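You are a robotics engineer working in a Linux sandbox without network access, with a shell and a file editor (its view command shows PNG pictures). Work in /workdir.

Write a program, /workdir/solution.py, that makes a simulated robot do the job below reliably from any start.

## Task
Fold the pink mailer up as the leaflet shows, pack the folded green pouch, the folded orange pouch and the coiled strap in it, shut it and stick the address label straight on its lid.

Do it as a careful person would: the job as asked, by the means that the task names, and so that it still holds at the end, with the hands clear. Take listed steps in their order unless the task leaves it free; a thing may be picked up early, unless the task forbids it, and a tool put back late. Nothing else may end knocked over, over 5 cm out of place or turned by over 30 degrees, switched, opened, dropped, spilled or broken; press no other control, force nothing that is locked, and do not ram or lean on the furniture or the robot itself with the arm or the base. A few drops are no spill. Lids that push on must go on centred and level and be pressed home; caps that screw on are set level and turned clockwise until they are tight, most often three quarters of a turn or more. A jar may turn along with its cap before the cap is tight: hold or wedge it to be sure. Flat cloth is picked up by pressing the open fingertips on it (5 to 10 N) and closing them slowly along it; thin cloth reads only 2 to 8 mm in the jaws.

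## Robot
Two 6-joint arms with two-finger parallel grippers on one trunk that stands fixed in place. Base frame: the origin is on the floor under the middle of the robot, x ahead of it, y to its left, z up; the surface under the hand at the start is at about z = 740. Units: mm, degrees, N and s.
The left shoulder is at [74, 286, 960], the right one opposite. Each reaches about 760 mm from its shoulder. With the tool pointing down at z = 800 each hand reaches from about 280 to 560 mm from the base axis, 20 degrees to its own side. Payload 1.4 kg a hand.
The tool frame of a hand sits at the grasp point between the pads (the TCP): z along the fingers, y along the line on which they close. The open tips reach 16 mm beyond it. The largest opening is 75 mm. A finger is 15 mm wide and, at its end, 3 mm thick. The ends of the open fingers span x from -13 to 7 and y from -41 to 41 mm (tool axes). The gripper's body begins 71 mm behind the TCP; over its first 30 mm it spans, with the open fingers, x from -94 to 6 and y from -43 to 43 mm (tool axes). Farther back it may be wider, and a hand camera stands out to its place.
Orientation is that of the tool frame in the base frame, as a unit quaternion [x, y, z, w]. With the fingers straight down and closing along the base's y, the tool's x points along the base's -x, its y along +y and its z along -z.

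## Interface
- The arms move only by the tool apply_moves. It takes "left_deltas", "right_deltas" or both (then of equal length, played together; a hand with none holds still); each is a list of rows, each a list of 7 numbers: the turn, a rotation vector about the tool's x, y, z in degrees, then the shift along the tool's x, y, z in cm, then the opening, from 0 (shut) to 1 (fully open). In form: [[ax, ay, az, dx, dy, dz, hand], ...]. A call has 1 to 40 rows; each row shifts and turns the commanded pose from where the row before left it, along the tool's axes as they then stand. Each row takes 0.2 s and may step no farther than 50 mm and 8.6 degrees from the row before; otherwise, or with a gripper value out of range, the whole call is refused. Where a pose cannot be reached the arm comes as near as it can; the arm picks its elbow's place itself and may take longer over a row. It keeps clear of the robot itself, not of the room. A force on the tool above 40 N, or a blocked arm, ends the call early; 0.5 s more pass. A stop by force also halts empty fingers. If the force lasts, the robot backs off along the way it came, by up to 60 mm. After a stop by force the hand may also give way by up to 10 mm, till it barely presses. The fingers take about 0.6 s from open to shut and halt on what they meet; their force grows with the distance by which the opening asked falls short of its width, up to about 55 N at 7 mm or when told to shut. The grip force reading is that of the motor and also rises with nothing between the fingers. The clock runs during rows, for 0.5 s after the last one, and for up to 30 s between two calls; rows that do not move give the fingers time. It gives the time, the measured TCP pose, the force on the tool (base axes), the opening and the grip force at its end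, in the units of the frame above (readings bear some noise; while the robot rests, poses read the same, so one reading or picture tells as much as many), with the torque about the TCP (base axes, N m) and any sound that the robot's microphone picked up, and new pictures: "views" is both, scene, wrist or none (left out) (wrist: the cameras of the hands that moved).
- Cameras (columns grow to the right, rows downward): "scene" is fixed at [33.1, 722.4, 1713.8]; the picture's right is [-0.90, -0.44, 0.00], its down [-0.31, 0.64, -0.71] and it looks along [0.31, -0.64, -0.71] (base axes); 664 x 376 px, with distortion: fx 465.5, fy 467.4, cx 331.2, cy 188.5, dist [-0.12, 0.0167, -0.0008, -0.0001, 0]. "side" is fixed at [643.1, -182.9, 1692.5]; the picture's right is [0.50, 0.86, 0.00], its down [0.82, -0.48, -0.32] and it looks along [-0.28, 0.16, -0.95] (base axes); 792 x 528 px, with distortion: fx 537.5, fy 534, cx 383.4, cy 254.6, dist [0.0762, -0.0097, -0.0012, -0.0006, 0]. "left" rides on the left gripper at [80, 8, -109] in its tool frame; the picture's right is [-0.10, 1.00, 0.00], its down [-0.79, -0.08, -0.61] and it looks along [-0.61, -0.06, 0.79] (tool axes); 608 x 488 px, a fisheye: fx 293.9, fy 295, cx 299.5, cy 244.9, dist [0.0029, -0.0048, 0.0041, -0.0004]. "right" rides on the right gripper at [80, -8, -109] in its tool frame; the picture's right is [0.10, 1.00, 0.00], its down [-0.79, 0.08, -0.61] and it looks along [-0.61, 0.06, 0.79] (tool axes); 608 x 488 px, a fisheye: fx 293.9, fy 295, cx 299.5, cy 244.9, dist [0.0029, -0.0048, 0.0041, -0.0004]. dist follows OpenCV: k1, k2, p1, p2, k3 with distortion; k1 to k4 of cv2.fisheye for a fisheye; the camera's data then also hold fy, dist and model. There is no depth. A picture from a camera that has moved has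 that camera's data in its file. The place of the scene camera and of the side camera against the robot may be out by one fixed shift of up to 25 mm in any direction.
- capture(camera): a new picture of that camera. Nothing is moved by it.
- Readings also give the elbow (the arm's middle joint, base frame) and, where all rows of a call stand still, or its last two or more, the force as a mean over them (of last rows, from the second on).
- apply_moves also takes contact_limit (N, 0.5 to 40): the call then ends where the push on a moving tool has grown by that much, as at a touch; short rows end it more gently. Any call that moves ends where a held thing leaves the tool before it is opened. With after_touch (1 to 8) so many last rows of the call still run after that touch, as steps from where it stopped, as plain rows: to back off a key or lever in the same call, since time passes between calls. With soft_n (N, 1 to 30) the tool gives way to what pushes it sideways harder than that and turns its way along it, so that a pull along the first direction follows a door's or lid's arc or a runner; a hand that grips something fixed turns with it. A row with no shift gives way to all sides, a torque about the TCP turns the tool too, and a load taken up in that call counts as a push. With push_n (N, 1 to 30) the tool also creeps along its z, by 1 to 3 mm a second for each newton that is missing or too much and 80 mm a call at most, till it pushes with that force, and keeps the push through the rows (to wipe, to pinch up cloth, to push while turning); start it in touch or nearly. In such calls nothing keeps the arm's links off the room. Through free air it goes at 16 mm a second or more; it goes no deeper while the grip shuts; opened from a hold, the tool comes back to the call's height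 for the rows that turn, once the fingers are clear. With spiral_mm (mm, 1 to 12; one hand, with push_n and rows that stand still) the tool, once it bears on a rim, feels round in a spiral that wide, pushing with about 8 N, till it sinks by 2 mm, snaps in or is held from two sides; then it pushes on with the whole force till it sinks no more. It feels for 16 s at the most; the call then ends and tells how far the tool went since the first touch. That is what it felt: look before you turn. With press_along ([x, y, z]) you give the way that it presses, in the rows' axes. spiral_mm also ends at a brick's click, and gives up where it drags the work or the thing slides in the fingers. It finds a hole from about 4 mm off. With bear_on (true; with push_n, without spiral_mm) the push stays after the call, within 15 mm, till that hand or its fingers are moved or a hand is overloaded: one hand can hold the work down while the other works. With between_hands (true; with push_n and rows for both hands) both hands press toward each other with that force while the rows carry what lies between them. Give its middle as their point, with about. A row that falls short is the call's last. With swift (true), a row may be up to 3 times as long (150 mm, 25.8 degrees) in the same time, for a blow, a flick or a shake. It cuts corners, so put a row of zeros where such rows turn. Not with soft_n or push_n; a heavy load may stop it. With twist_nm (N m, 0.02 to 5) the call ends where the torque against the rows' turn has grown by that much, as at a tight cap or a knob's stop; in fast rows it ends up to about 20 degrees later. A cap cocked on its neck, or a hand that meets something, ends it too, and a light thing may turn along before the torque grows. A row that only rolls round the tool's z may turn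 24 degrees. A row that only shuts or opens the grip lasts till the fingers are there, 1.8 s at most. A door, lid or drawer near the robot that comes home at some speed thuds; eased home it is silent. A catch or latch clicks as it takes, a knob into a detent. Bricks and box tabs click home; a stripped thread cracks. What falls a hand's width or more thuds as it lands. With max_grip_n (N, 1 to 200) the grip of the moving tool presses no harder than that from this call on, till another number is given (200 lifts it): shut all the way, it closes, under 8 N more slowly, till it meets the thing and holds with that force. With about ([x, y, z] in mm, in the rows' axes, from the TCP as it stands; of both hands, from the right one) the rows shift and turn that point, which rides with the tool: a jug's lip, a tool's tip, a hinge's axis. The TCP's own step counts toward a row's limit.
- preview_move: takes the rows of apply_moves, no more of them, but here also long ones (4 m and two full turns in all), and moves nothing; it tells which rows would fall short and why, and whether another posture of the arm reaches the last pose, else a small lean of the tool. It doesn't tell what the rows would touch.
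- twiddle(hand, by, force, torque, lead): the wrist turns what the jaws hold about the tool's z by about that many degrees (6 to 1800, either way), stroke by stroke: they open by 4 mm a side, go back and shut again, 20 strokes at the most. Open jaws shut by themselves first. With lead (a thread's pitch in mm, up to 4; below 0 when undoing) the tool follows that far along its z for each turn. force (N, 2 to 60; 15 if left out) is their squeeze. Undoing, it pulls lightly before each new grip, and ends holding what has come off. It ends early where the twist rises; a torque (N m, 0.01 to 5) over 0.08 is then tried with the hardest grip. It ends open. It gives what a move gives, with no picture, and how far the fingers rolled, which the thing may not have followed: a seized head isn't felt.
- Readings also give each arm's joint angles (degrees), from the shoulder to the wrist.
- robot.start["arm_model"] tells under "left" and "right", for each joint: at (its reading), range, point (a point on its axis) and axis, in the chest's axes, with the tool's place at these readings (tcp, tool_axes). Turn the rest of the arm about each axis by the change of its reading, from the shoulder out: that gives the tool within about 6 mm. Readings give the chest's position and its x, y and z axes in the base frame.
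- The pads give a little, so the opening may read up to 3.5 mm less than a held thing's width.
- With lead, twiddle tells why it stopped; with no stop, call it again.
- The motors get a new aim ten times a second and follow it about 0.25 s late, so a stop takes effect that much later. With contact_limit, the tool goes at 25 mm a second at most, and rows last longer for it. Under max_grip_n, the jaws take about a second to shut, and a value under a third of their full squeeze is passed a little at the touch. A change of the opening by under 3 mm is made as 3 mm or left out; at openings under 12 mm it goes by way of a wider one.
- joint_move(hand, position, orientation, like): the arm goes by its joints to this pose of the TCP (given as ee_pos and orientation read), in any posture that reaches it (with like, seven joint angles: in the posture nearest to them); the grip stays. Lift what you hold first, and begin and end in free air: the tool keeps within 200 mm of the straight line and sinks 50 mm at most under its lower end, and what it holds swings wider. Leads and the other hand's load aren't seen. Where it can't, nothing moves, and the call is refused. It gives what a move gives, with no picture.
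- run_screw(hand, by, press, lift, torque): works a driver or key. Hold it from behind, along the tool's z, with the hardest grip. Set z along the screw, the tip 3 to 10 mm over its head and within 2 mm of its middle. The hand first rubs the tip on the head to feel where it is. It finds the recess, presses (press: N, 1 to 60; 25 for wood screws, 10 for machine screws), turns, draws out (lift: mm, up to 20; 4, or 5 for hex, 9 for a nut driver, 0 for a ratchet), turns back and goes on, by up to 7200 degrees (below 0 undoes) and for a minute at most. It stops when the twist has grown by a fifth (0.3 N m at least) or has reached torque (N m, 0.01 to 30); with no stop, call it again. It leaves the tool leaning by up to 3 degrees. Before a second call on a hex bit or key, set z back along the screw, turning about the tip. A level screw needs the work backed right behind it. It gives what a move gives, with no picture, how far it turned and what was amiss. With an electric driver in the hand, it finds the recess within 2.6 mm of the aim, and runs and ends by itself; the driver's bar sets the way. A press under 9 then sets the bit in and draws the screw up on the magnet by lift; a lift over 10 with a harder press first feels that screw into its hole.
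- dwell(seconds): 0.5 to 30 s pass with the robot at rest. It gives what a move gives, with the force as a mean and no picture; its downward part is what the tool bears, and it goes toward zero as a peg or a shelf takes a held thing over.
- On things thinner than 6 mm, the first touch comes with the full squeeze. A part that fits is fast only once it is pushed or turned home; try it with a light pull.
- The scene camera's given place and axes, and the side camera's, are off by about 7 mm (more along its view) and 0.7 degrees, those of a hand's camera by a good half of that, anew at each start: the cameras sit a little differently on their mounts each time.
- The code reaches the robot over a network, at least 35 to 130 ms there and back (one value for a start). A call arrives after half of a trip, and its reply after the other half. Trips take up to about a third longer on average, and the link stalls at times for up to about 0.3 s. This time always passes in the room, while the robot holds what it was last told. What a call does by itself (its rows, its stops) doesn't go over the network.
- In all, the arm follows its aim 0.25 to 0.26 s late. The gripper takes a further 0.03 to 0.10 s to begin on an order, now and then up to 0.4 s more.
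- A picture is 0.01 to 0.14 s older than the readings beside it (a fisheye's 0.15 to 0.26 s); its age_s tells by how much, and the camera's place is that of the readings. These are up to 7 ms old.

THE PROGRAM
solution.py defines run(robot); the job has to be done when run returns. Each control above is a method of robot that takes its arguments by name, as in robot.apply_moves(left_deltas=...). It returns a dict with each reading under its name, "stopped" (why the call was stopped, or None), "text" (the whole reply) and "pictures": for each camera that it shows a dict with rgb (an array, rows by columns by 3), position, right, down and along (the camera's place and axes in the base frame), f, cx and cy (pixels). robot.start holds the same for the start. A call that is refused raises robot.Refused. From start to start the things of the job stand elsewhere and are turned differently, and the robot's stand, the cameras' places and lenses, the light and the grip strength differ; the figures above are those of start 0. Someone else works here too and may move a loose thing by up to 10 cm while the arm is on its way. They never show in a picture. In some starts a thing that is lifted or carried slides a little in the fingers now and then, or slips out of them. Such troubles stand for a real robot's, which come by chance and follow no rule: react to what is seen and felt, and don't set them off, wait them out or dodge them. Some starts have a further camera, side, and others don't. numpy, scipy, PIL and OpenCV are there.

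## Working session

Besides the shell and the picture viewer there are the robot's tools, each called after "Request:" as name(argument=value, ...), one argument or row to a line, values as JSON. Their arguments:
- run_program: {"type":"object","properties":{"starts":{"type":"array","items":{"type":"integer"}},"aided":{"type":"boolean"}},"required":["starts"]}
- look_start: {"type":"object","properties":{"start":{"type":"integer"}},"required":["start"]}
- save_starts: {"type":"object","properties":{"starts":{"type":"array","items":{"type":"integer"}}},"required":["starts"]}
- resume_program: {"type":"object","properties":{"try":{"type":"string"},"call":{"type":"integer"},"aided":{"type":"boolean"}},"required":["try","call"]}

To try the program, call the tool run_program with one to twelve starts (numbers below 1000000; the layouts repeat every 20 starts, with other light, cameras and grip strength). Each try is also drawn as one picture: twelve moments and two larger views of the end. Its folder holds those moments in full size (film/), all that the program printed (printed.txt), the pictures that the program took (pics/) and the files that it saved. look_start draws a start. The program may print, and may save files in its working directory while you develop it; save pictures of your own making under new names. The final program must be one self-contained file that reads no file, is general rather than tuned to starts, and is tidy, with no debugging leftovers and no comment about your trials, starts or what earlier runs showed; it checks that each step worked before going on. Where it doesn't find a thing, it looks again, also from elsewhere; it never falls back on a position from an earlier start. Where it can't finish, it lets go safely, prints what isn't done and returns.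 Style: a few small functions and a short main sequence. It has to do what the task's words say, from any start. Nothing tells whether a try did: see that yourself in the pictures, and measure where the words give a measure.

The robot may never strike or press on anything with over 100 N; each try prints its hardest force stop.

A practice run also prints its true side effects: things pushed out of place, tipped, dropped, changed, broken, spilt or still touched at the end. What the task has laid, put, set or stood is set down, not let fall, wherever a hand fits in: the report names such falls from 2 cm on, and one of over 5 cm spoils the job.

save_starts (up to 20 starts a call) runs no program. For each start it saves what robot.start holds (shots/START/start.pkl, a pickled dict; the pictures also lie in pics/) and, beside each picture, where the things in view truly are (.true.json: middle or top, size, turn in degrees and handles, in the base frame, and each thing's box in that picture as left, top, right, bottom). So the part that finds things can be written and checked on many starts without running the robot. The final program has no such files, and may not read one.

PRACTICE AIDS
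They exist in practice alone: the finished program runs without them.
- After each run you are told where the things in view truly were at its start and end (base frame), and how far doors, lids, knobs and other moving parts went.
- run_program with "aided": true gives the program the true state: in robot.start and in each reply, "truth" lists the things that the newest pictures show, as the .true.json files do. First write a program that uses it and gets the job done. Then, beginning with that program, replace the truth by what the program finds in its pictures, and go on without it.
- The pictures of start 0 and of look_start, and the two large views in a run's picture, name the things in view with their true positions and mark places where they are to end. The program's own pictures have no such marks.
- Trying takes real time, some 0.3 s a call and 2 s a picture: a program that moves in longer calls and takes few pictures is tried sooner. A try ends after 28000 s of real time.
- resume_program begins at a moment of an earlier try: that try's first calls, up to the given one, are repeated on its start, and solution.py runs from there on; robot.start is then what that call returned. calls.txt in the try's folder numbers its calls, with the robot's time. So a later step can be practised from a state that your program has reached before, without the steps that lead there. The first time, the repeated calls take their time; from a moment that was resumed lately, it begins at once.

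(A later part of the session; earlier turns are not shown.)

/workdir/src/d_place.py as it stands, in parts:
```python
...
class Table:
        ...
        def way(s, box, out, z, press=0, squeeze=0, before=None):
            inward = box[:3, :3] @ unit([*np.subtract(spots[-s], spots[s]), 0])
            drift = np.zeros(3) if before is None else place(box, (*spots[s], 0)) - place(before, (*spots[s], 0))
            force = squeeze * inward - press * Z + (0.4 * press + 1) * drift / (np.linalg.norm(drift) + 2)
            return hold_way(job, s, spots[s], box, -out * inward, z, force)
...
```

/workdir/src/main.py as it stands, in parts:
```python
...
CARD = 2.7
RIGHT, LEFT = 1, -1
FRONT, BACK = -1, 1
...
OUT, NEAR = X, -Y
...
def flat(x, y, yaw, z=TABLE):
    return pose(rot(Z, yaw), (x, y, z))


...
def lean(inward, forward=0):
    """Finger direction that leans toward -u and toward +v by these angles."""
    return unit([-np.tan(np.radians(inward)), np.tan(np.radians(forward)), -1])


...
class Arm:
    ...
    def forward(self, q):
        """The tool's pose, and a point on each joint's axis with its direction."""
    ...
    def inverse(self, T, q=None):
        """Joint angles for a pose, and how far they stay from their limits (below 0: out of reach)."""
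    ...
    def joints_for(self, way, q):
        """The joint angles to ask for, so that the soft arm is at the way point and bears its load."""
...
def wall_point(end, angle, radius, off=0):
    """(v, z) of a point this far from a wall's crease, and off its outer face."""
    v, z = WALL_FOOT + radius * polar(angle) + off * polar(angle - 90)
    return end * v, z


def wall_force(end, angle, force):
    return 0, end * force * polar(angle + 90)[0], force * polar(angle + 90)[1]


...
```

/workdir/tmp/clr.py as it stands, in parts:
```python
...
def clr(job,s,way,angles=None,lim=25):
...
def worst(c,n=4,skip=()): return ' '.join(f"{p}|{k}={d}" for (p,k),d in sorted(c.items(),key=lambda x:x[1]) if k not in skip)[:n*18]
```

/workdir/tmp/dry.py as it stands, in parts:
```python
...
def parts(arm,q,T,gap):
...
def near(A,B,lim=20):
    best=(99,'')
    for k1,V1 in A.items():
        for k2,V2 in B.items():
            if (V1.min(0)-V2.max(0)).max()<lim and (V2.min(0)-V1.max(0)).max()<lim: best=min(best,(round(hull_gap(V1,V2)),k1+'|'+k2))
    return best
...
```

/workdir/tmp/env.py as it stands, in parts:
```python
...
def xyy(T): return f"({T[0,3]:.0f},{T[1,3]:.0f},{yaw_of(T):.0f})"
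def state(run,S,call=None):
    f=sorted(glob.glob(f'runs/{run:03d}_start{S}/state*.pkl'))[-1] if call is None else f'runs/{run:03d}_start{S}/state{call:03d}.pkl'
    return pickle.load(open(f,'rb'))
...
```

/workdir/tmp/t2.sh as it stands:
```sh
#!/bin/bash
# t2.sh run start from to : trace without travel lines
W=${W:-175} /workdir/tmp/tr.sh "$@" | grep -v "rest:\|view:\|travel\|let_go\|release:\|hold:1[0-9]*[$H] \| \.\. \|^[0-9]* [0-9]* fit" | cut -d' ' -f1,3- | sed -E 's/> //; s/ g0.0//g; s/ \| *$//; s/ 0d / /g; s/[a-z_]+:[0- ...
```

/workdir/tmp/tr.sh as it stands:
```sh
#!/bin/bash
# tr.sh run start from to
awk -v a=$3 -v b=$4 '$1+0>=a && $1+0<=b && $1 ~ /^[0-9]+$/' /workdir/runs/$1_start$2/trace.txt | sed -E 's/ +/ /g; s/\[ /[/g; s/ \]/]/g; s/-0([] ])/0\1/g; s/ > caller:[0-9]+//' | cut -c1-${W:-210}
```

```bash
cd /workdir; cat tmp/clr.py; cat tmp/dry.py
```

```text
# clearance helper: exec after env.py.  clr(job,s,way,angles) -> {(part,panel):mm}
from scipy.spatial import ConvexHull
_L=open('/workdir/tmp/dry.py').read(); exec(_L[_L.index('def grid('):_L.index('REC=[]')])
def clr(job,s,way,angles=None,lim=25):
    arm=job.arms[s]; q,m=arm.inverse(way.pose); F=panel_frames(angles or job.angles); out={}
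    for p,V in parts(arm,q,way.pose,way.gap).items():
        V=place(inv(job.box),V); lo,hi=V.min(0)-lim,V.max(0)+lim; eq=None
        for name,G in GRID.items():
            P=place(F[name],G); P=P[((P>lo)&(P<hi)).all(1)]
            if len(P):
                eq=ConvexHull(V).equations if eq is None else eq
                d=(P@eq[:,:3].T+eq[:,3]).max(1).min()-1.35
                if d<lim: out[p,name if isinstance(name,str) else 'LR'[name[1]>0]+name[0]]=round(d)
    return out,round(m)
def worst(c,n=4,skip=()): return ' '.join(f"{p}|{k}={d}" for (p,k),d in sorted(c.items(),key=lambda x:x[1]) if k not in skip)[:n*18]
# dry run of src/main.py with stubbed vision: python tmp/dry.py START [hits]
exec(open('/workdir/tmp/env.py').read())
import traceback,inspect
from scipy.spatial import ConvexHull
from scipy.spatial.transform import Rotation as Rot
np.set_printoptions(precision=0,suppress=True,linewidth=200)
S=int(sys.argv[1]); HITS='hits' in sys.argv; VERB='v' in sys.argv
st=pickle.load(open(f'shots/{S}/start.pkl','rb')); TR={}
for f in glob.glob(f'shots/{S}/pics/*.true.json'): TR.update({t['name']:t for t in json.load(open(f))['things']})
NM={"green pouch": "folded green pouch", "orange pouch": "folded orange pouch", "strap": "coiled strap", "label": "address label", "mailer": "pink mailer"}
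W={k:flat(*TR[n]['centre'][:2],TR[n]['yaw']) for k,n in NM.items()}
RUN=[int(f[5:8]) for f in sorted(glob.glob(f'runs/*_start{S}/state000.pkl')) if len(glob.glob(f[:-7]+'*.pkl'))>2]
SJ=surveyed(RUN[0],S) if RUN else None
if SJ: W=dict(SJ.things,mailer=SJ.box)
def where():
    n=[f"{f.name}:{f.lineno}" for f in traceback.extract_stack() if f.filename=='main' and f.name not in('call','play','move','go','push','until','run','<lambda>','<genexpr>')]
    return '>'.join(n[1:][-3:] or n)
def stack(): return [f.name for f in traceback.extract_stack()]
class Fake:
    class Refused(Exception): pass
    def __init__(s):
        s.start=st; s.A={h:Arm(st,k) for h,k in(('right',1),('left',-1))}; s.t=0; s.n=0
    def reply(s,**k):
        r=dict(text='',stopped=None,time_s=s.t,**k); s.n+=1
        for h,a in s.A.items():
            r[h+'_ee_pos']=a.command[:3,3]; r[h+'_orientation']=Rot.from_matrix(a.command[:3,:3]).as_quat(); r[h+'_joint angles']=np.insert(a.joints,2,0); r[h+'_finger_gap']=a.gap; r[h+'_ft_force']=np.zeros(3)
        return r
    def apply_moves(s,**k):
        for h,a in s.A.items():
            rows=k.get(h+'_deltas')
            if not rows: continue
            assert len(rows)<=40; n=len(rows)
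            for r in rows:
                assert np.linalg.norm(r[:3])<8.6 and np.linalg.norm(r[3:6])<5,r
                a.command=a.command@pose(rot(np.array(r[:3]),1),np.array(r[3:6])*10); a.gap=r[6]*75
            a.joints=a.inverse(a.command,a.joints)[0]
        s.t+=n*.2+.6; r=s.reply()
        if 'roll_side' in stack(): r['text']='heard: click, click'
        return r
    def capture(s,camera): s.t+=.1; return s.reply(pictures={camera:st['pictures'][camera]})
    def joint_move(s,**k): return s.reply()
def grid(poly,step=4):
    P=np.array(poly,float); lo,hi=P.min(0),P.max(0)
    out=[(u,v,CARD/2) for u in np.arange(lo[0],hi[0],step) for v in np.arange(lo[1],hi[1],step) if cv2.pointPolygonTest(P.astype(np.float32),(u,v),False)>0]
    return np.vstack([out,rim(poly,3,CARD/2)])
GRID={n:grid(p[3]) for n,p in PANELS.items()}
def cyl(a,b,r,n=10):
    a,b=np.array(a,float),np.array(b,float); d=unit(b-a); e=unit(np.cross(d,[.3,.5,.8])); f=np.cross(d,e)
    return [p+r*(np.cos(t)*e+np.sin(t)*f) for p in(a,b) for t in np.arange(n)*2*np.pi/n]
def parts(arm,q,T,gap):
    g=gap/2; H={}
    for s in(1,-1):
        H[f'tip{s:+d}']=block((-6,7),(s*g,s*(g+2.8)),(16,))+block((-33,7),(s*g,s*(g+7)),(-9,))
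        H[f'fin{s:+d}']=block((-33,7),(s*g,s*(g+7)),(-9,))+block((-94,7),(s*g,s*(g+27)),(-50,-62))
    H['body']=block((-94,7),(-48,48),(-65,-101)); H['neck']=cyl((-44,0,-100),(-44,0,-166),32)
    H['cam']=block((62,105),(-25,25),(-100,-135)); H['stalk']=block((0,70),(-15,15),(-112,-130))
    H={k:place(T,v) for k,v in H.items()}
    F,P,A=arm.forward(q); E=T@inv(F); P=place(E,P); A=A@E[:3,:3].T; o=place(T,[-44,0,-166])
    d=unit(P[4]-o); H['wrist']=np.array(cyl(o-30*d,o+92*d,30)); H['fore']=np.array(cyl(P[3],P[2],36))
    return H
def hull_gap(A,B):
    D=(A[:,None]-B[None]).reshape(-1,3); x=D[np.argmin((D**2).sum(1))]; best=-99
    for _ in range(40):
        n=np.linalg.norm(x)
        if n<.05: break
        d=D@x/n; s=D[d.argmin()]; best=max(best,d.min())
        if n-best<.5: break
        e=s-x; x=x+e*np.clip(-x@e/(e@e),0,1)
    return max(best,-1)
def near(A,B,lim=20):
    best=(99,'')
    for k1,V1 in A.items():
        for k2,V2 in B.items():
            if (V1.min(0)-V2.max(0)).max()<lim and (V2.min(0)-V1.max(0)).max()<lim: best=min(best,(round(hull_gap(V1,V2)),k1+'|'+k2))
    return best
REC=[]; jf=Arm.joints_for
def joints_for(arm,way,q):
    out=jf(arm,way,q); REC.append((arm.side,way,out)); return out
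Arm.joints_for=joints_for; mv=Job.move
def move(job,routes,*a,**k):
    REC.clear(); now={s:(arm.goal,arm.joints) for s,arm in job.arms.items()}; mv(job,routes,*a,**k); bad={}; n=len(routes); N=len(REC)//n
    def note(key,v,lim,*more):
        if v<lim: bad[key]=min(bad.get(key,(999,)),(round(v),*more))
    for i in range(N):
        for s,way,q in REC[i*n:i*n+n]:
            arm=job.arms[s]; now[s]=(way,q); m=np.minimum(q-arm.limits[:,0],arm.limits[:,1]-q)
            note(arm.name[0]+':ik',m.min(),4,f'j{m.argmin()}',i)
            if apart(arm.forward(q)[0],way.pose)[0]>25 and not way.load.any(): note(arm.name[0]+':far',-1,0,i)
        if i%2 and i<N-1: continue
        H={s:parts(job.arms[s],q,w.pose,w.gap) for s,(w,q) in now.items()}
        for s in routes:
            h='lr'[s>0]; V=np.vstack(list(H[s].values())); note(h+':bar',np.hypot(np.maximum(V[:,0]-110,0),np.maximum(np.abs(V[:,2]-890)-30,0)).min(),45,i); note(h+':pole',np.hypot(V[:,0],V[:,1]).min(),120,i)
            for p in('body','cam','wrist','fore'): note(h+':table',H[s][p][:,2].min()-740,10 if VERB else 3,p,i)
            v,key=near(H[s],{'feeder':place(W['label'],block((-60,60),(-16,102),(0,75)))}); note(h+':feeder',v,8,key,i)
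            if job.table is not None and job.table.obstacles is not None:
                O=job.table.obstacles[:-len(job.table.feeder)]
                O=O[np.linalg.norm(O[:,None]-job.table.feeder[None],axis=2).min(1)>90]
                if len(O): low=V[V[:,2]<900]; low=low-X*(low[:,2:]-740)*.3; len(low) and note(h+':leaflet',np.linalg.norm(low[:,None,:2]-O[None,::3,:2],axis=2).min(),12,i)
            if HITS and job.box is not None:
                F=panel_frames(job.angles)
                for p,V in H[s].items():
                    if p[:3]=='tip' and 'travel' not in stack(): continue
                    V=place(inv(job.box),V); lo,hi=V.min(0)-12,V.max(0)+12; eq=None
                    for name,G in GRID.items():
                        P=place(F[name],G); P=P[((P>lo)&(P<hi)).all(1)]
                        if len(P):
                            eq=ConvexHull(V).equations if eq is None else eq
                            note(h+':'+(name if isinstance(name,str) else 'LR'[name[1]>0]+name[0]),(P@eq[:,:3].T+eq[:,3]).max(1).min()-1.35,(1 if p[:3] in('fin',) and 'travel' not in stack() else 7),p,i)
        v,key=near(H[1],H[-1]); note('ARMS',v,14 if VERB else 4,key,i)
    if bad and 'wait' not in stack(): print('   ',where(),f'n={N}',' '.join(f"{k}={','.join(map(str,v))}" for k,v in bad.items()))
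SW=[]
def move2(job,routes,*a,**k):
    move(job,routes,*a,**k); n=stack()
    if job.box is not None and ('fold_sides' in n or 'lift_front' in n or 'bend_front' in n or 'fold_wing' in n):
        for s,way,q in REC:
            if s==LEFT:
                for V in parts(job.arms[s],q,way.pose,way.gap).values():
                    V=place(inv(job.box),V); lo=V[V[:,2]<=80]
                    cut=[p+(r-p)*(80-p[2])/(r[2]-p[2]) for p in lo for r in V[V[:,2]>80]]
                    SW.extend([(where(),p) for p in [*lo,*cut] if p[0]<-170])
Job.move=move2
import atexit; atexit.register(lambda:pickle.dump(SW,open(f'tmp/sw{S}.pkl','wb')))
EXPECT={'prop_side':lambda j,s:{('outer',s):45,('top',s):5,('inner',s):12},'curl_side':lambda j,s:{('inner',s):10},'lift_back':lambda j,s:{'back':35},'lift_front':lambda j,s:{'front':42},'shove':lambda j,s:{'back':82},'crease_tuck':lambda j,s:{'tuck':58},'bend_tuck':lambda j,s:{'tuck':82},'fold_ears':lambda j,s:{'back':80,'front':78}}
def look(job,s,unsure=None):
    job.rest(s); job.view(s)
    for n in stack():
        if n in EXPECT: job.angles.update(EXPECT[n](job,s))
Job.look=look
Job.view=lambda job,s:(job.wait(.2,s),job.call('capture',camera=job.arms[s].name))[1] and None
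Job.fixed_views=lambda job:[]
def gap(job,s):
    n=stack(); fr=[f for f in inspect.stack(0) if f.function in('holds','pack_item')]
    if 'curl' in n: return 66
    if 'grab' in n or 'crease_tuck' in n or 'roll_side' in n: return 2.2
    if fr: return 2*ITEMS[fr[0].frame.f_locals['name']].half_size[1]-2
    return job.arms[s].gap
Job.gap=gap
fa=felt_angle; felt_tuck=lambda job,r:150
felt_angle=lambda job,s,end:150
Arm.true_pose0=Arm.true_pose
def tp(arm,q=None,*a):
    return arm.goal.pose if q is None and hasattr(arm,'goal') else arm.true_pose0(q,*a)
Arm.true_pose=tp
def find(name,views,plane,radius,*a):
    n=stack()
    if 'label_in_hand' in n or 'label_is_on' in n: return .6,plane
    if 'set_aside' in n or 'pack_item' in n: return .6,plane
    return .6,W[name]
find_exactly=lambda name,views,plane,radius:find(name,views,plane,radius)
def calibrate(job):
    for s,count in ((RIGHT,5),(LEFT,5),(RIGHT,1)):
        park(job,-s); ways=viewpoints(job,s,count)
        if len(ways)<count: print('    viewpoints',s,len(ways))
        for way in ways: job.travel(s,way); job.view(s)
    job.sightings+=[0]*11
T0=Table
def Table(views,box,things):
    if SJ: return SJ.table
    A={a.name:a for a in(Arm(st,1),Arm(st,-1))}; V=[]
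    for cam,p in st['pictures'].items():
        V.append(View(p,camera_pose(p),[x for h,a in A.items() for x in (a.solids(75)[2:-2] if h==cam else a.solids(75))]))
    return T0(V,box,things)
fake=Fake()
for name in """choose_stations pick set_aside slide_blank curl_side lift_back bend_back shove lift_front bend_front fold_ears prop_side roll_side seat_side pack_item fold_wing crease_tuck bend_tuck shut_lid push_mailer stick_label""".split():
    def mk(f,name):
        def g(job,*a,**k):
            if VERB or name in('set_aside','slide_blank','push_mailer'): print(f'{fake.t:4.0f} {fake.n}',name,*[x for x in a if isinstance(x,(int,str))],xyy(job.box))
            out=f(job,*a,**k)
            if name=='choose_stations': print('stations',*map(xyy,job.stations))
            if name=='pick' and VERB: print('   grip',xyy(out[0]),tuple(out[1]))
            if name=='set_aside': print('   ->',xyy(job.things[a[0]]))
            return out
        return g
    if name in globals(): globals()[name]=mk(globals()[name],name)
print('== start',S,{k:xyy(v) for k,v in W.items()}); t0=time.time(); run(fake); print('time',round(fake.t),'calls',fake.n,'cpu',round(time.time()-t0))
```

```bash
cd /workdir; cat > tmp/q1.py <<'E'
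exec(open('/workdir/tmp/env.py').read()); exec(open('/workdir/tmp/clr.py').read())
job=state(83,11,226)[0]
def H(s,w): a=job.arms[s]; q,m=a.inverse(a.forward(a.joints_for(w,a.inverse(w.pose)[0]))[0]); return parts(a,a.inverse(w.pose)[0],w.pose,w.gap),round(m)
for box in (flat(400,0,-90),flat(400,-150,-90),flat(385,0,-95),flat(420,40,-85)):
  job.box=box; print(xyy(box))
  for hu,hv,hi,hf in ((24,2,26,12),(12,-12,26,8),(5,-12,28,10),(15,-18,26,6),(0,-10,30,12),(10,-10,30,12)):
    hw=job.way(RIGHT,(hu,hv,CARD),lean(hi,hf),OUT,force=(0,0,-18)); A,m=H(RIGHT,hw)
    out=f"  {hu,hv,hi,hf} m{m} {worst(clr(job,RIGHT,hw,{**job.angles,'front':100,'back':80})[0],2,('base',))}"
    for u,i0,i1 in ((55,15,25),(65,18,30),(78,20,34)):
        g=[]
        for a in (20,60,95):
            v,z=wall_point(FRONT,a,np.interp(a,(20,60),(52,47)),np.interp(a,(20,70),(13,3)))
            w=job.way(LEFT,(u,v,z),lean(np.interp(a,(45,90),(i0,i1)),33),OUT,force=wall_force(FRONT,max(42,a-12),4)); B,m=H(LEFT,w); g.append((near(A,B,60)[0],m))
        out+=f" | u{u} gap{min(x for x,_ in g)} m{min(x for _,x in g)}"
    print(out)
E
python tmp/q1.py
```

```text
(400,0,-90)
  (24, 2, 26, 12) m59 body|front=2 fin+1|front=7 cam|Rfron | u55 gap4 m34 | u65 gap10 m30 | u78 gap25 m25
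  (12, -12, 26, 8) m62 fin+1|front=-3 body|front=5 tip+1|fr | u55 gap-1 m34 | u65 gap-1 m30 | u78 gap10 m25
  (5, -12, 28, 10) m60 fin+1|front=-5 body|front=4 cam|Rfro | u55 gap-1 m34 | u65 gap-1 m30 | u78 gap7 m25
  (15, -18, 26, 6) m62 fin+1|front=-6 body|front=6 tip+1|fr | u55 gap-1 m34 | u65 gap-1 m30 | u78 gap12 m25
  (0, -10, 30, 12) m58 fin+1|front=-5 body|front=1 cam|Rfro | u55 gap-1 m34 | u65 gap-1 m30 | u78 gap6 m25
  (10, -10, 30, 12) m56 fin+1|front=-5 body|front=2 cam|Rfro | u55 gap-1 m34 | u65 gap-1 m30 | u78 gap15 m25
(400,-150,-90)
  (24, 2, 26, 12) m43 body|front=2 fin+1|front=7 cam|Rfron | u55 gap4 m57 | u65 gap10 m59 | u78 gap25 m55
  (12, -12, 26, 8) m45 fin+1|front=-3 body|front=5 tip+1|fr | u55 gap-1 m57 | u65 gap-1 m59 | u78 gap10 m55
  (5, -12, 28, 10) m42 fin+1|front=-5 body|front=4 cam|Rfro | u55 gap-1 m57 | u65 gap-1 m59 | u78 gap7 m55
  (15, -18, 26, 6) m45 fin+1|front=-6 body|front=6 tip+1|fr | u55 gap-1 m57 | u65 gap-1 m59 | u78 gap12 m55
  (0, -10, 30, 12) m40 fin+1|front=-5 body|front=1 cam|Rfro | u55 gap-1 m57 | u65 gap-1 m59 | u78 gap6 m55
  (10, -10, 30, 12) m40 fin+1|front=-5 body|front=2 cam|Rfro | u55 gap-1 m57 | u65 gap-1 m59 | u78 gap15 m55
(385,0,-95)
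  (24, 2, 26, 12) m55 body|front=2 fin+1|front=7 cam|Rfron | u55 gap4 m29 | u65 gap10 m25 | u78 gap25 m21
  (12, -12, 26, 8) m58 fin+1|front=-3 body|front=5 tip+1|fr | u55 gap-1 m29 | u65 gap-1 m25 | u78 gap10 m21
  (5, -12, 28, 10) m56 fin+1|front=-5 body|front=4 cam|Rfro | u55 gap-1 m29 | u65 gap-1 m25 | u78 gap7 m21
  (15, -18, 26, 6) m58 fin+1|front=-6 body|front=6 tip+1|fr | u55 gap-1 m29 | u65 gap-1 m25 | u78 gap12 m21
  (0, -10, 30, 12) m54 fin+1|front=-5 body|front=1 cam|Rfro | u55 gap-1 m29 | u65 gap-1 m25 | u78 gap6 m21
  (10, -10, 30, 12) m52 fin+1|front=-5 body|front=2 cam|Rfro | u55 gap-1 m29 | u65 gap-1 m25 | u78 gap15 m21
(420,40,-85)
  (24, 2, 26, 12) m62 body|front=2 fin+1|front=7 cam|Rfron | u55 gap4 m32 | u65 gap10 m27 | u78 gap25 m23
  (12, -12, 26, 8) m62 fin+1|front=-3 body|front=5 tip+1|fr | u55 gap-1 m32 | u65 gap-1 m27 | u78 gap10 m23
  (5, -12, 28, 10) m65 fin+1|front=-5 body|front=4 cam|Rfro | u55 gap-1 m32 | u65 gap-1 m27 | u78 gap7 m23
  (15, -18, 26, 6) m61 fin+1|front=-6 body|front=6 tip+1|fr | u55 gap-1 m32 | u65 gap-1 m27 | u78 gap12 m23
  (0, -10, 30, 12) m65 fin+1|front=-5 body|front=1 cam|Rfro | u55 gap-1 m32 | u65 gap-1 m27 | u78 gap6 m23
  (10, -10, 30, 12) m64 fin+1|front=-5 body|front=2 cam|Rfro | u55 gap-1 m32 | u65 gap-1 m27 | u78 gap15 m23
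```

```bash
cd /workdir; cat > tmp/q2.py <<'E'
exec(open('/workdir/tmp/env.py').read()); exec(open('/workdir/tmp/clr.py').read())
job=state(83,11,226)[0]
def H(s,w,cmd=False):
    a=job.arms[s]; q=a.joints_for(w,a.inverse(w.pose)[0])
    if cmd: return parts(a,q,a.forward(q)[0],w.gap)
    return parts(a,a.inverse(w.pose)[0],w.pose,w.gap)
for s in (LEFT,RIGHT):
 for x,y in ((428,24),(400,0),(400,-150),(400,-60)):
  out=f"{s} {x,y}"
  for yaw in (-107,-100,-95,-90,-85,-80,-75):
    job.box=flat(x,y,yaw); g=[]
    for F in (20,8):
        hw=job.way(-s,(38,-16,CARD),lean(6,20),NEAR,force=(0,0,-F))
        w=job.way(s,(97.5-18,30,18),lean(0,47),gap=36)
        g.append(near(H(-s,hw,True),H(s,w,True),90))
    t=near(H(-s,hw),H(s,w),90)
    out+=f" | {yaw}: {t[0]} {g[0][0]} {g[1][0]}"+(f" {t[1]} {g[1][1]}" if yaw==(-107 if s<0 else -75) else "")
  print(out)
E
python tmp/q2.py; W=220 bash tmp/t2.sh 083 11 350 370
```

```text
-1 (428, 24) | -107: 9 11 -1 wrist|wrist wrist|body | -100: 6 13 -1 | -95: 9 16 2 | -90: 14 19 7 | -85: 17 23 15 | -80: 18 28 23 | -75: 18 32 30
-1 (400, 0) | -107: 3 10 -1 wrist|wrist wrist|body | -100: 1 13 0 | -95: 7 15 3 | -90: 12 18 10 | -85: 14 23 18 | -80: 16 27 25 | -75: 16 25 23
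-1 (400, -150) | -107: 15 14 11 wrist|wrist wrist|body | -100: 19 20 22 | -95: 20 25 25 | -90: 20 25 22 | -85: 18 16 20 | -80: 14 13 16 | -75: 11 10 11
-1 (400, -60) | -107: 1 10 -1 wrist|wrist wrist|body | -100: 9 14 5 | -95: 13 18 13 | -90: 15 22 20 | -85: 17 27 24 | -80: 17 23 23 | -75: 14 17 19
1 (428, 24) | -107: 17 22 8 | -100: 18 28 12 | -95: 18 25 11 | -90: 16 22 9 | -85: 13 20 9 | -80: 9 19 11 | -75: 6 18 11 wrist|wrist wrist|body
1 (400, 0) | -107: 16 26 5 | -100: 15 25 7 | -95: 13 22 6 | -90: 10 20 3 | -85: 6 19 5 | -80: 3 18 7 | -75: 4 18 12 wrist|wrist wrist|body
1 (400, -150) | -107: 19 19 10 | -100: 14 17 7 | -95: 10 15 6 | -90: 11 15 6 | -85: 13 15 5 | -80: 14 16 6 | -75: 15 18 6 wrist|body wrist|body
1 (400, -60) | -107: 15 25 8 | -100: 14 21 7 | -95: 11 19 6 | -90: 7 17 9 | -85: 3 17 10 | -80: 6 18 10 | -75: 8 19 10 wrist|wrist wrist|body
350 true_up_walls:1571 | l [-72 -89 37] e[-2 -3 1] F[0 -2 2]
351 true_up_walls:1572 | l [-70 -58 46] e[0 -1 0] F[-1 -1 1] | front=91 Lout=41
352 true_up_walls:1573 | l [-72 -93 129] e[-2 1 -2] F[1 3 -1] | front=88
354 raise_side:1628 | l [-177 26 68] e[2 -2 -5] 1d F[-2 4 -1] | Lout=41.1
355 raise_side:1629 | l [-80 25 103] e[2 -3 -4] 1d F[-2 2 -1] | Linn=19.4 Ltop=9.3 Lbe=91 Lout=90.4 Lfe=90
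356 raise_side:1632 | r [38 -19 1] e[0 -3 -1] 1d F[4 -1 23] | l [-88 28 83] e[10 0 11] 3d F[-2 1 3] g16.2 | Linn=22.9 Ltop=12.3
357 raise_side:1632 | r [37 -19 2] e[-1 -3 -1] 1d F[4 1 21] | l [-89 27 71] e[7 -1 5] 2d F[-5 -1 6] g24.5 | Ltop=22.0 Linn=25.2 Lout=90.5 Lbe=92 Lfe=92
358 raise_side:1632 | r [38 -18 2] e[0 -2 -1] 1d F[3 -1 22] | l [-89 24 59] e[3 -4 -3] 1d F[-2 1 6] g28.0 | Ltop=51.4 Linn=25.3 Lbe=97 Lfe=95
359 raise_side:1632 | r [44 -18 0] e[6 -2 -3] 1d F[-1 1 22] | l [-91 24 55] e[-2 -4 0] 2d F[-2 -2 13] g25.5 | Ltop=57.9 Linn=36.4 Lbe=100 Lfe=91
360 raise_side:1632 | r [41 -18 1] e[3 -2 -2] 1d F[1 -2 23] | l [-79 33 47] e[-4 5 4] 1d F[-2 3 1] g56.5 | Ltop=53.3 Linn=47.2 Lbe=99 Lout=90.4 Lfe=90
360 SEAT_SIDE -1
361 seat_side:1652 | r [43 -18 0] e[5 -2 -3] 1d F[0 1 23] | l [-77 38 37] e[3 8 19] 4d F[-5 -6 10] g38.2 | Linn=105.8 Lbe=89 Ltop=29.3 Lout=89.0 front=87 Lfe=89 box=(430, 18, -109, 0)
362 seat_side:1654 | r [39 -15 3] e[1 1 0] F[2 0 11] | Linn=107.9 Ltop=27.0 Lout=89.2
363 .. seat_side:1664 ['left hand out of reach, approached as far as the arm can: row 1 (row 1: the arm would meet the other arm; short by 4.0 mm and 0.0 degrees)']
363 seat_side:1664 | l [-77 38 39] e[3 8 -54] 3d F[-2 2 0] g38.2 | Linn=108.3 Ltop=26.2 Rout=0.1
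365 .. seat_side:1664 ['left hand out of reach, approached as far as the arm can: row 1 (row 1: the arm would meet the other arm; short by 14.0 mm and 2.0 degrees)', 'stopped in row 2 (left hand): the held thing left
365 seat_side:1664 | l [-82 35 51] e[-2 5 -42] 2d F[0 0 0] g34.5 | Ltop=27.7 Linn=101.1 Lout=88.7 Rout=0.6 box=(429, 19, -108, 0)
366 .. seat_side:1664 ['right hand out of reach, approached as far as the arm can: row 1 (row 1: the arm would meet the other arm; short by 13.0 mm and 2.0 degrees)']
366 seat_side:1664 | r [37 -16 3] e[-1 0 0] F[0 0 6] | l [-83 28 62] e[-3 -2 -31] 1d F[-1 0 -1] g37.2 | Ltop=33.2 Linn=80.6 Lout=86.0 Lbe=88 Rout=0.5 box=(428, 19, -108, 0)
```

```bash
cd /workdir; W=220 bash tmp/t2.sh 083 11 343 352;  for S in 10 13 14 18; do echo == $S; grep -E "raise_side|seat_side|true_up" runs/082_start$S/trace.txt | sed -E 's/ +/ /g; s/\[ /[/g; s/ \]/]/g' | grep -v "travel\|\.\. " | awk -F'|' '{split($1,a," "); printf "%s%s;", (a[4]!=p? "\n" a[4] ":":""), $NF; p=a[4]}' | sed -E 's/ +/ /g; s/\.[0-9]//g' | cut -c1-260; echo; done
```

```text
343 hold:1280 | r [37 -15 17] e[-1 1 3] 1d F[-1 0 1] | Rtop=-0.1 Linn=10.9
344 hold:1281 | r [40 -19 1] e[2 -3 -2] 1d F[3 0 22] | Rinn=15.1
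346 true_up_walls:1567 | l [-110 101 104] e[10 -20 -5] 15d F[2 -3 0] | Lwing=-2 back=64 box=(429, 18, -109, 0)
347 true_up_walls:1568 | l [-119 49 121] e[1 -7 -6] 12d F[1 -4 -1] | back=65
348 true_up_walls:1569 | l [-187 32 134] e[8 0 -10] 37d F[1 -3 -2]
350 true_up_walls:1571 | l [-72 -89 37] e[-2 -3 1] F[0 -2 2]
351 true_up_walls:1572 | l [-70 -58 46] e[0 -1 0] F[-1 -1 1] | front=91 Lout=41
352 true_up_walls:1573 | l [-72 -93 129] e[-2 1 -2] F[1 3 -1] | front=88
== 10

true_up_walls:1553: ;
true_up_walls:1554: Lwing=8 back=90 Lbe=86;
true_up_walls:1555: back=88 Lwing=1;
true_up_walls:1559: ;
true_up_walls:1560: Lfe=87 front=92 Lout=41;
true_up_walls:1561: ;
raise_side:1616: Lout=41;
raise_side:1617: Linn=17 Ltop=8 front=91 Lout=90 Lbe=90 back=87;
raise_side:1620: Linn=20 Ltop=11 Lfe=90; Ltop=22 Linn=23; Ltop=26 Linn=23 Lbe=92 Lout=90 Lfe=92; Ltop=98 Lbe=89 Lout=88 Linn=24 Lfe=89; Lout=90 Lbe=90 Ltop=97 Linn=18 Lfe=90;
seat_side:1640: Linn=53 Lout=89 Ltop=98;
seat_side:1642: Linn=53;
seat_side:1644: Lout=90 Linn=110 Ltop=70 back=86 box=(415, -25, -86, 0);
seat_side:1646: ;
seat_side:1648: Lout=89 Linn=99 Ltop=80 back=88;
seat_side:1651: Linn=97 Lout=89 Ltop=82;
seat_side:1652: ;
true_up_walls:1559: ;
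true_up_walls:1560: Rout=41;
true_up_walls:1561: Rbe=83;
raise_side:1616: Rout=41;
raise_side:1617: Rinn=16 Rtop=7 Rout=90;
raise_side:1620: Rtop=10 Rinn=18 Rbe=90; Rtop=20 Rinn=23 Rfe=90; Rtop=47 Rinn=23; Rtop=92 Rout=86 Rbe=89 Rinn=23 Rfe=89; Rtop=95 Rout=90 Rbe=90 Rinn=17 Rfe=90;
seat_side:1640: Rinn=53 Rout=89 Rtop=98;
seat_side:1642: Rout=89;
seat_side:1644: Rout=89 Rinn=106 Rtop=73 box=(417, -24, -85, 0);
seat_side:1646: ;
seat_side:1648: Rout=89 Rinn=100 Rtop=80;
seat_side:1651: Rinn=96 Rout=89 Rtop=82;
seat_side:1652: ;

== 13

true_up_walls:1553: ;
true_up_walls:1554: Lwing=8 back=92 Lbe=87;
true_up_walls:1555: back=88 Lwing=1;
true_up_walls:1559: Lout=40;
true_up_walls:1560: front=90 Lfe=86;
true_up_walls:1561: ;
raise_side:1616: Lout=40;
raise_side:1617: Linn=15 Ltop=6 Lbe=90 Lout=90 back=86;
raise_side:1620: Linn=20 Ltop=11 Lfe=90; Ltop=19 Linn=24; Ltop=38 Linn=24 front=89; Ltop=90 Lout=85 Lbe=89 Linn=23 Lfe=89; Ltop=92 Lout=90 Lbe=90 Linn=18 Lfe=90;
seat_side:1640: Linn=50 Lout=90 Ltop=98;
seat_side:1642: Linn=50;
seat_side:1644: Linn=110 Lout=90 Ltop=69 Rout=0 box=(405, 8, -84, 0);
seat_side:1646: Linn=110 Ltop=69;
seat_side:1648: Linn=100 Lout=89 Ltop=80 back=87;
seat_side:1651: Linn=94 Lout=89 Ltop=85 back=88;
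seat_side:1652: ;
true_up_walls:1559: ;
true_up_walls:1560: front=90;
true_up_walls:1561: ;
raise_side:1616: Rout=40;
raise_side:1617: Rinn=21 Rtop=4 Rout=90;
raise_side:1620: Rtop=9 Rinn=27 Rbe=90; Rtop=14 Rinn=34 Rfe=90; Rtop=15 Rinn=36; Rtop=79 Rout=85 Rbe=89 Rinn=50 Rfe=89; Rout=90 Rtop=79 Rinn=37 Rbe=90 Rfe=90;
seat_side:1640: Rinn=53 Rout=88 Rbe=89 Rtop=98 Rfe=89;
seat_side:1642: Rinn=53;
seat_side:1644: Rout=90 Rinn=110 Rbe=90 Rtop=70 Rfe=90 box=(407, 12, -84, 0);
seat_side:1646: ;
seat_side:1648: Rout=89 Rinn=99 Rtop=80 Lout=89;
seat_side:1651: Rinn=96 Rout=89 Rtop=82;
seat_side:1652: ;

== 14

true_up_walls:1553: ;
true_up_walls:1554: Lwing=7 back=91 Lbe=86;
true_up_walls:1555: back=88 Lwing=1;
true_up_walls:1559: Lout=41;
true_up_walls:1560: Lfe=86 front=90 Lout=40;
true_up_walls:1561: ;
raise_side:1616: Lout=40;
raise_side:1617: Linn=15 front=89 Ltop=4 Lbe=90 Lout=90 back=86;
raise_side:1620: Linn=19 Ltop=7 Lout=90 Lfe=90; Ltop=14 Linn=26; Ltop=28 Linn=28; Ltop=87 Lout=84 Lbe=89 Linn=26 Lfe=89; Ltop=91 Lout=90 Lbe=90 Linn=21 Lfe=90;
seat_side:1640: Linn=51 Lout=90 Ltop=98;
seat_side:1642: Linn=51 Ltop=98;
seat_side:1644: Linn=110 Lout=89 Ltop=70 Rout=0 box=(420, 5, -85, 0);
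seat_side:1646: Linn=109 Ltop=70;
seat_side:1648: Lout=89 Linn=99 Ltop=80 back=88;
seat_side:1651: Linn=92 Lout=89 Ltop=86;
seat_side:1652: ;
true_up_walls:1559: ;
true_up_walls:1560: front=90;
true_up_walls:1561: ;
raise_side:1616: Rout=40;
raise_side:1617: Rinn=16 Rtop=10 Rout=90;
raise_side:1620: Rinn=20 Rtop=13 Rbe=90; Rtop=22 Rinn=24 Rfe=90; Rtop=35 Rinn=25; Rtop=92 Rout=87 Rbe=89 Rinn=25 Rfe=89; Rtop=94 Rout=90 Rbe=90 Rinn=18 Rfe=90;
seat_side:1640: Rinn=51 Rout=90 Rtop=98;
seat_side:1642: ;
seat_side:1644: Rout=89 Rinn=106 Rtop=74 box=(421, 6, -85, 0);
seat_side:1646: Rinn=105 Rtop=74;
seat_side:1648: Rout=89 Rinn=99 Rtop=80;
seat_side:1651: Rinn=93 Rout=89 Rtop=86;
seat_side:1652: ;

== 18

true_up_walls:1553: Rbe=83;
true_up_walls:1554: Lwing=8 back=92 Lbe=88 Lout=41;
true_up_walls:1555: back=91 Lwing=1;
true_up_walls:1559: ;
true_up_walls:1560: front=90;
true_up_walls:1561: ;
raise_side:1616: Lout=41;
raise_side:1617: Linn=17 Ltop=5 Lout=90 back=90 Lbe=90;
raise_side:1620: Linn=22 Ltop=9; Ltop=18 Linn=27 Lout=90; Ltop=35 Linn=29 Lout=90 Lbe=92; Ltop=89 Lout=85 Lbe=89 Linn=27; Ltop=86 Lout=90 Lbe=90 Linn=21;
seat_side:1640: Linn=51 Lout=89 Ltop=98 Lfe=92;
seat_side:1642: ;
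seat_side:1644: Lout=90 Linn=110 Ltop=69 Lfe=90 box=(394, 29, -84, 0);
seat_side:1646: Linn=110 Ltop=69;
seat_side:1648: Lout=89 Linn=100 Ltop=80;
seat_side:1651: Linn=91 Lout=89 Ltop=88 Rout=0;
seat_side:1652: ;
true_up_walls:1559: ;
true_up_walls:1560: front=90 Rout=40;
true_up_walls:1561: ;
raise_side:1616: Rout=40;
raise_side:1617: Rinn=16 Rtop=10 Rout=90;
raise_side:1620: Rinn=21 Rtop=15 Rbe=90; Rtop=19 Rinn=20 Rout=90 Rfe=90; Rtop=39 Rinn=27 Rout=90; Rtop=98 Rout=88 Rbe=89 Rinn=27 Rfe=89; Rtop=95 Rout=90 Rbe=90 Rinn=19 Rfe=90;
seat_side:1640: Rinn=52 Rout=89 Rtop=98;
seat_side:1642: ;
seat_side:1644: Rout=89 Rinn=109 Rtop=71 box=(395, 31, -83, 0);
seat_side:1646: Rinn=108 Rtop=71;
seat_side:1648: Rout=89 Rinn=99 Rtop=80;
seat_side:1651: Rinn=94 Rout=89 Rtop=84;
seat_side:1652: ;
```

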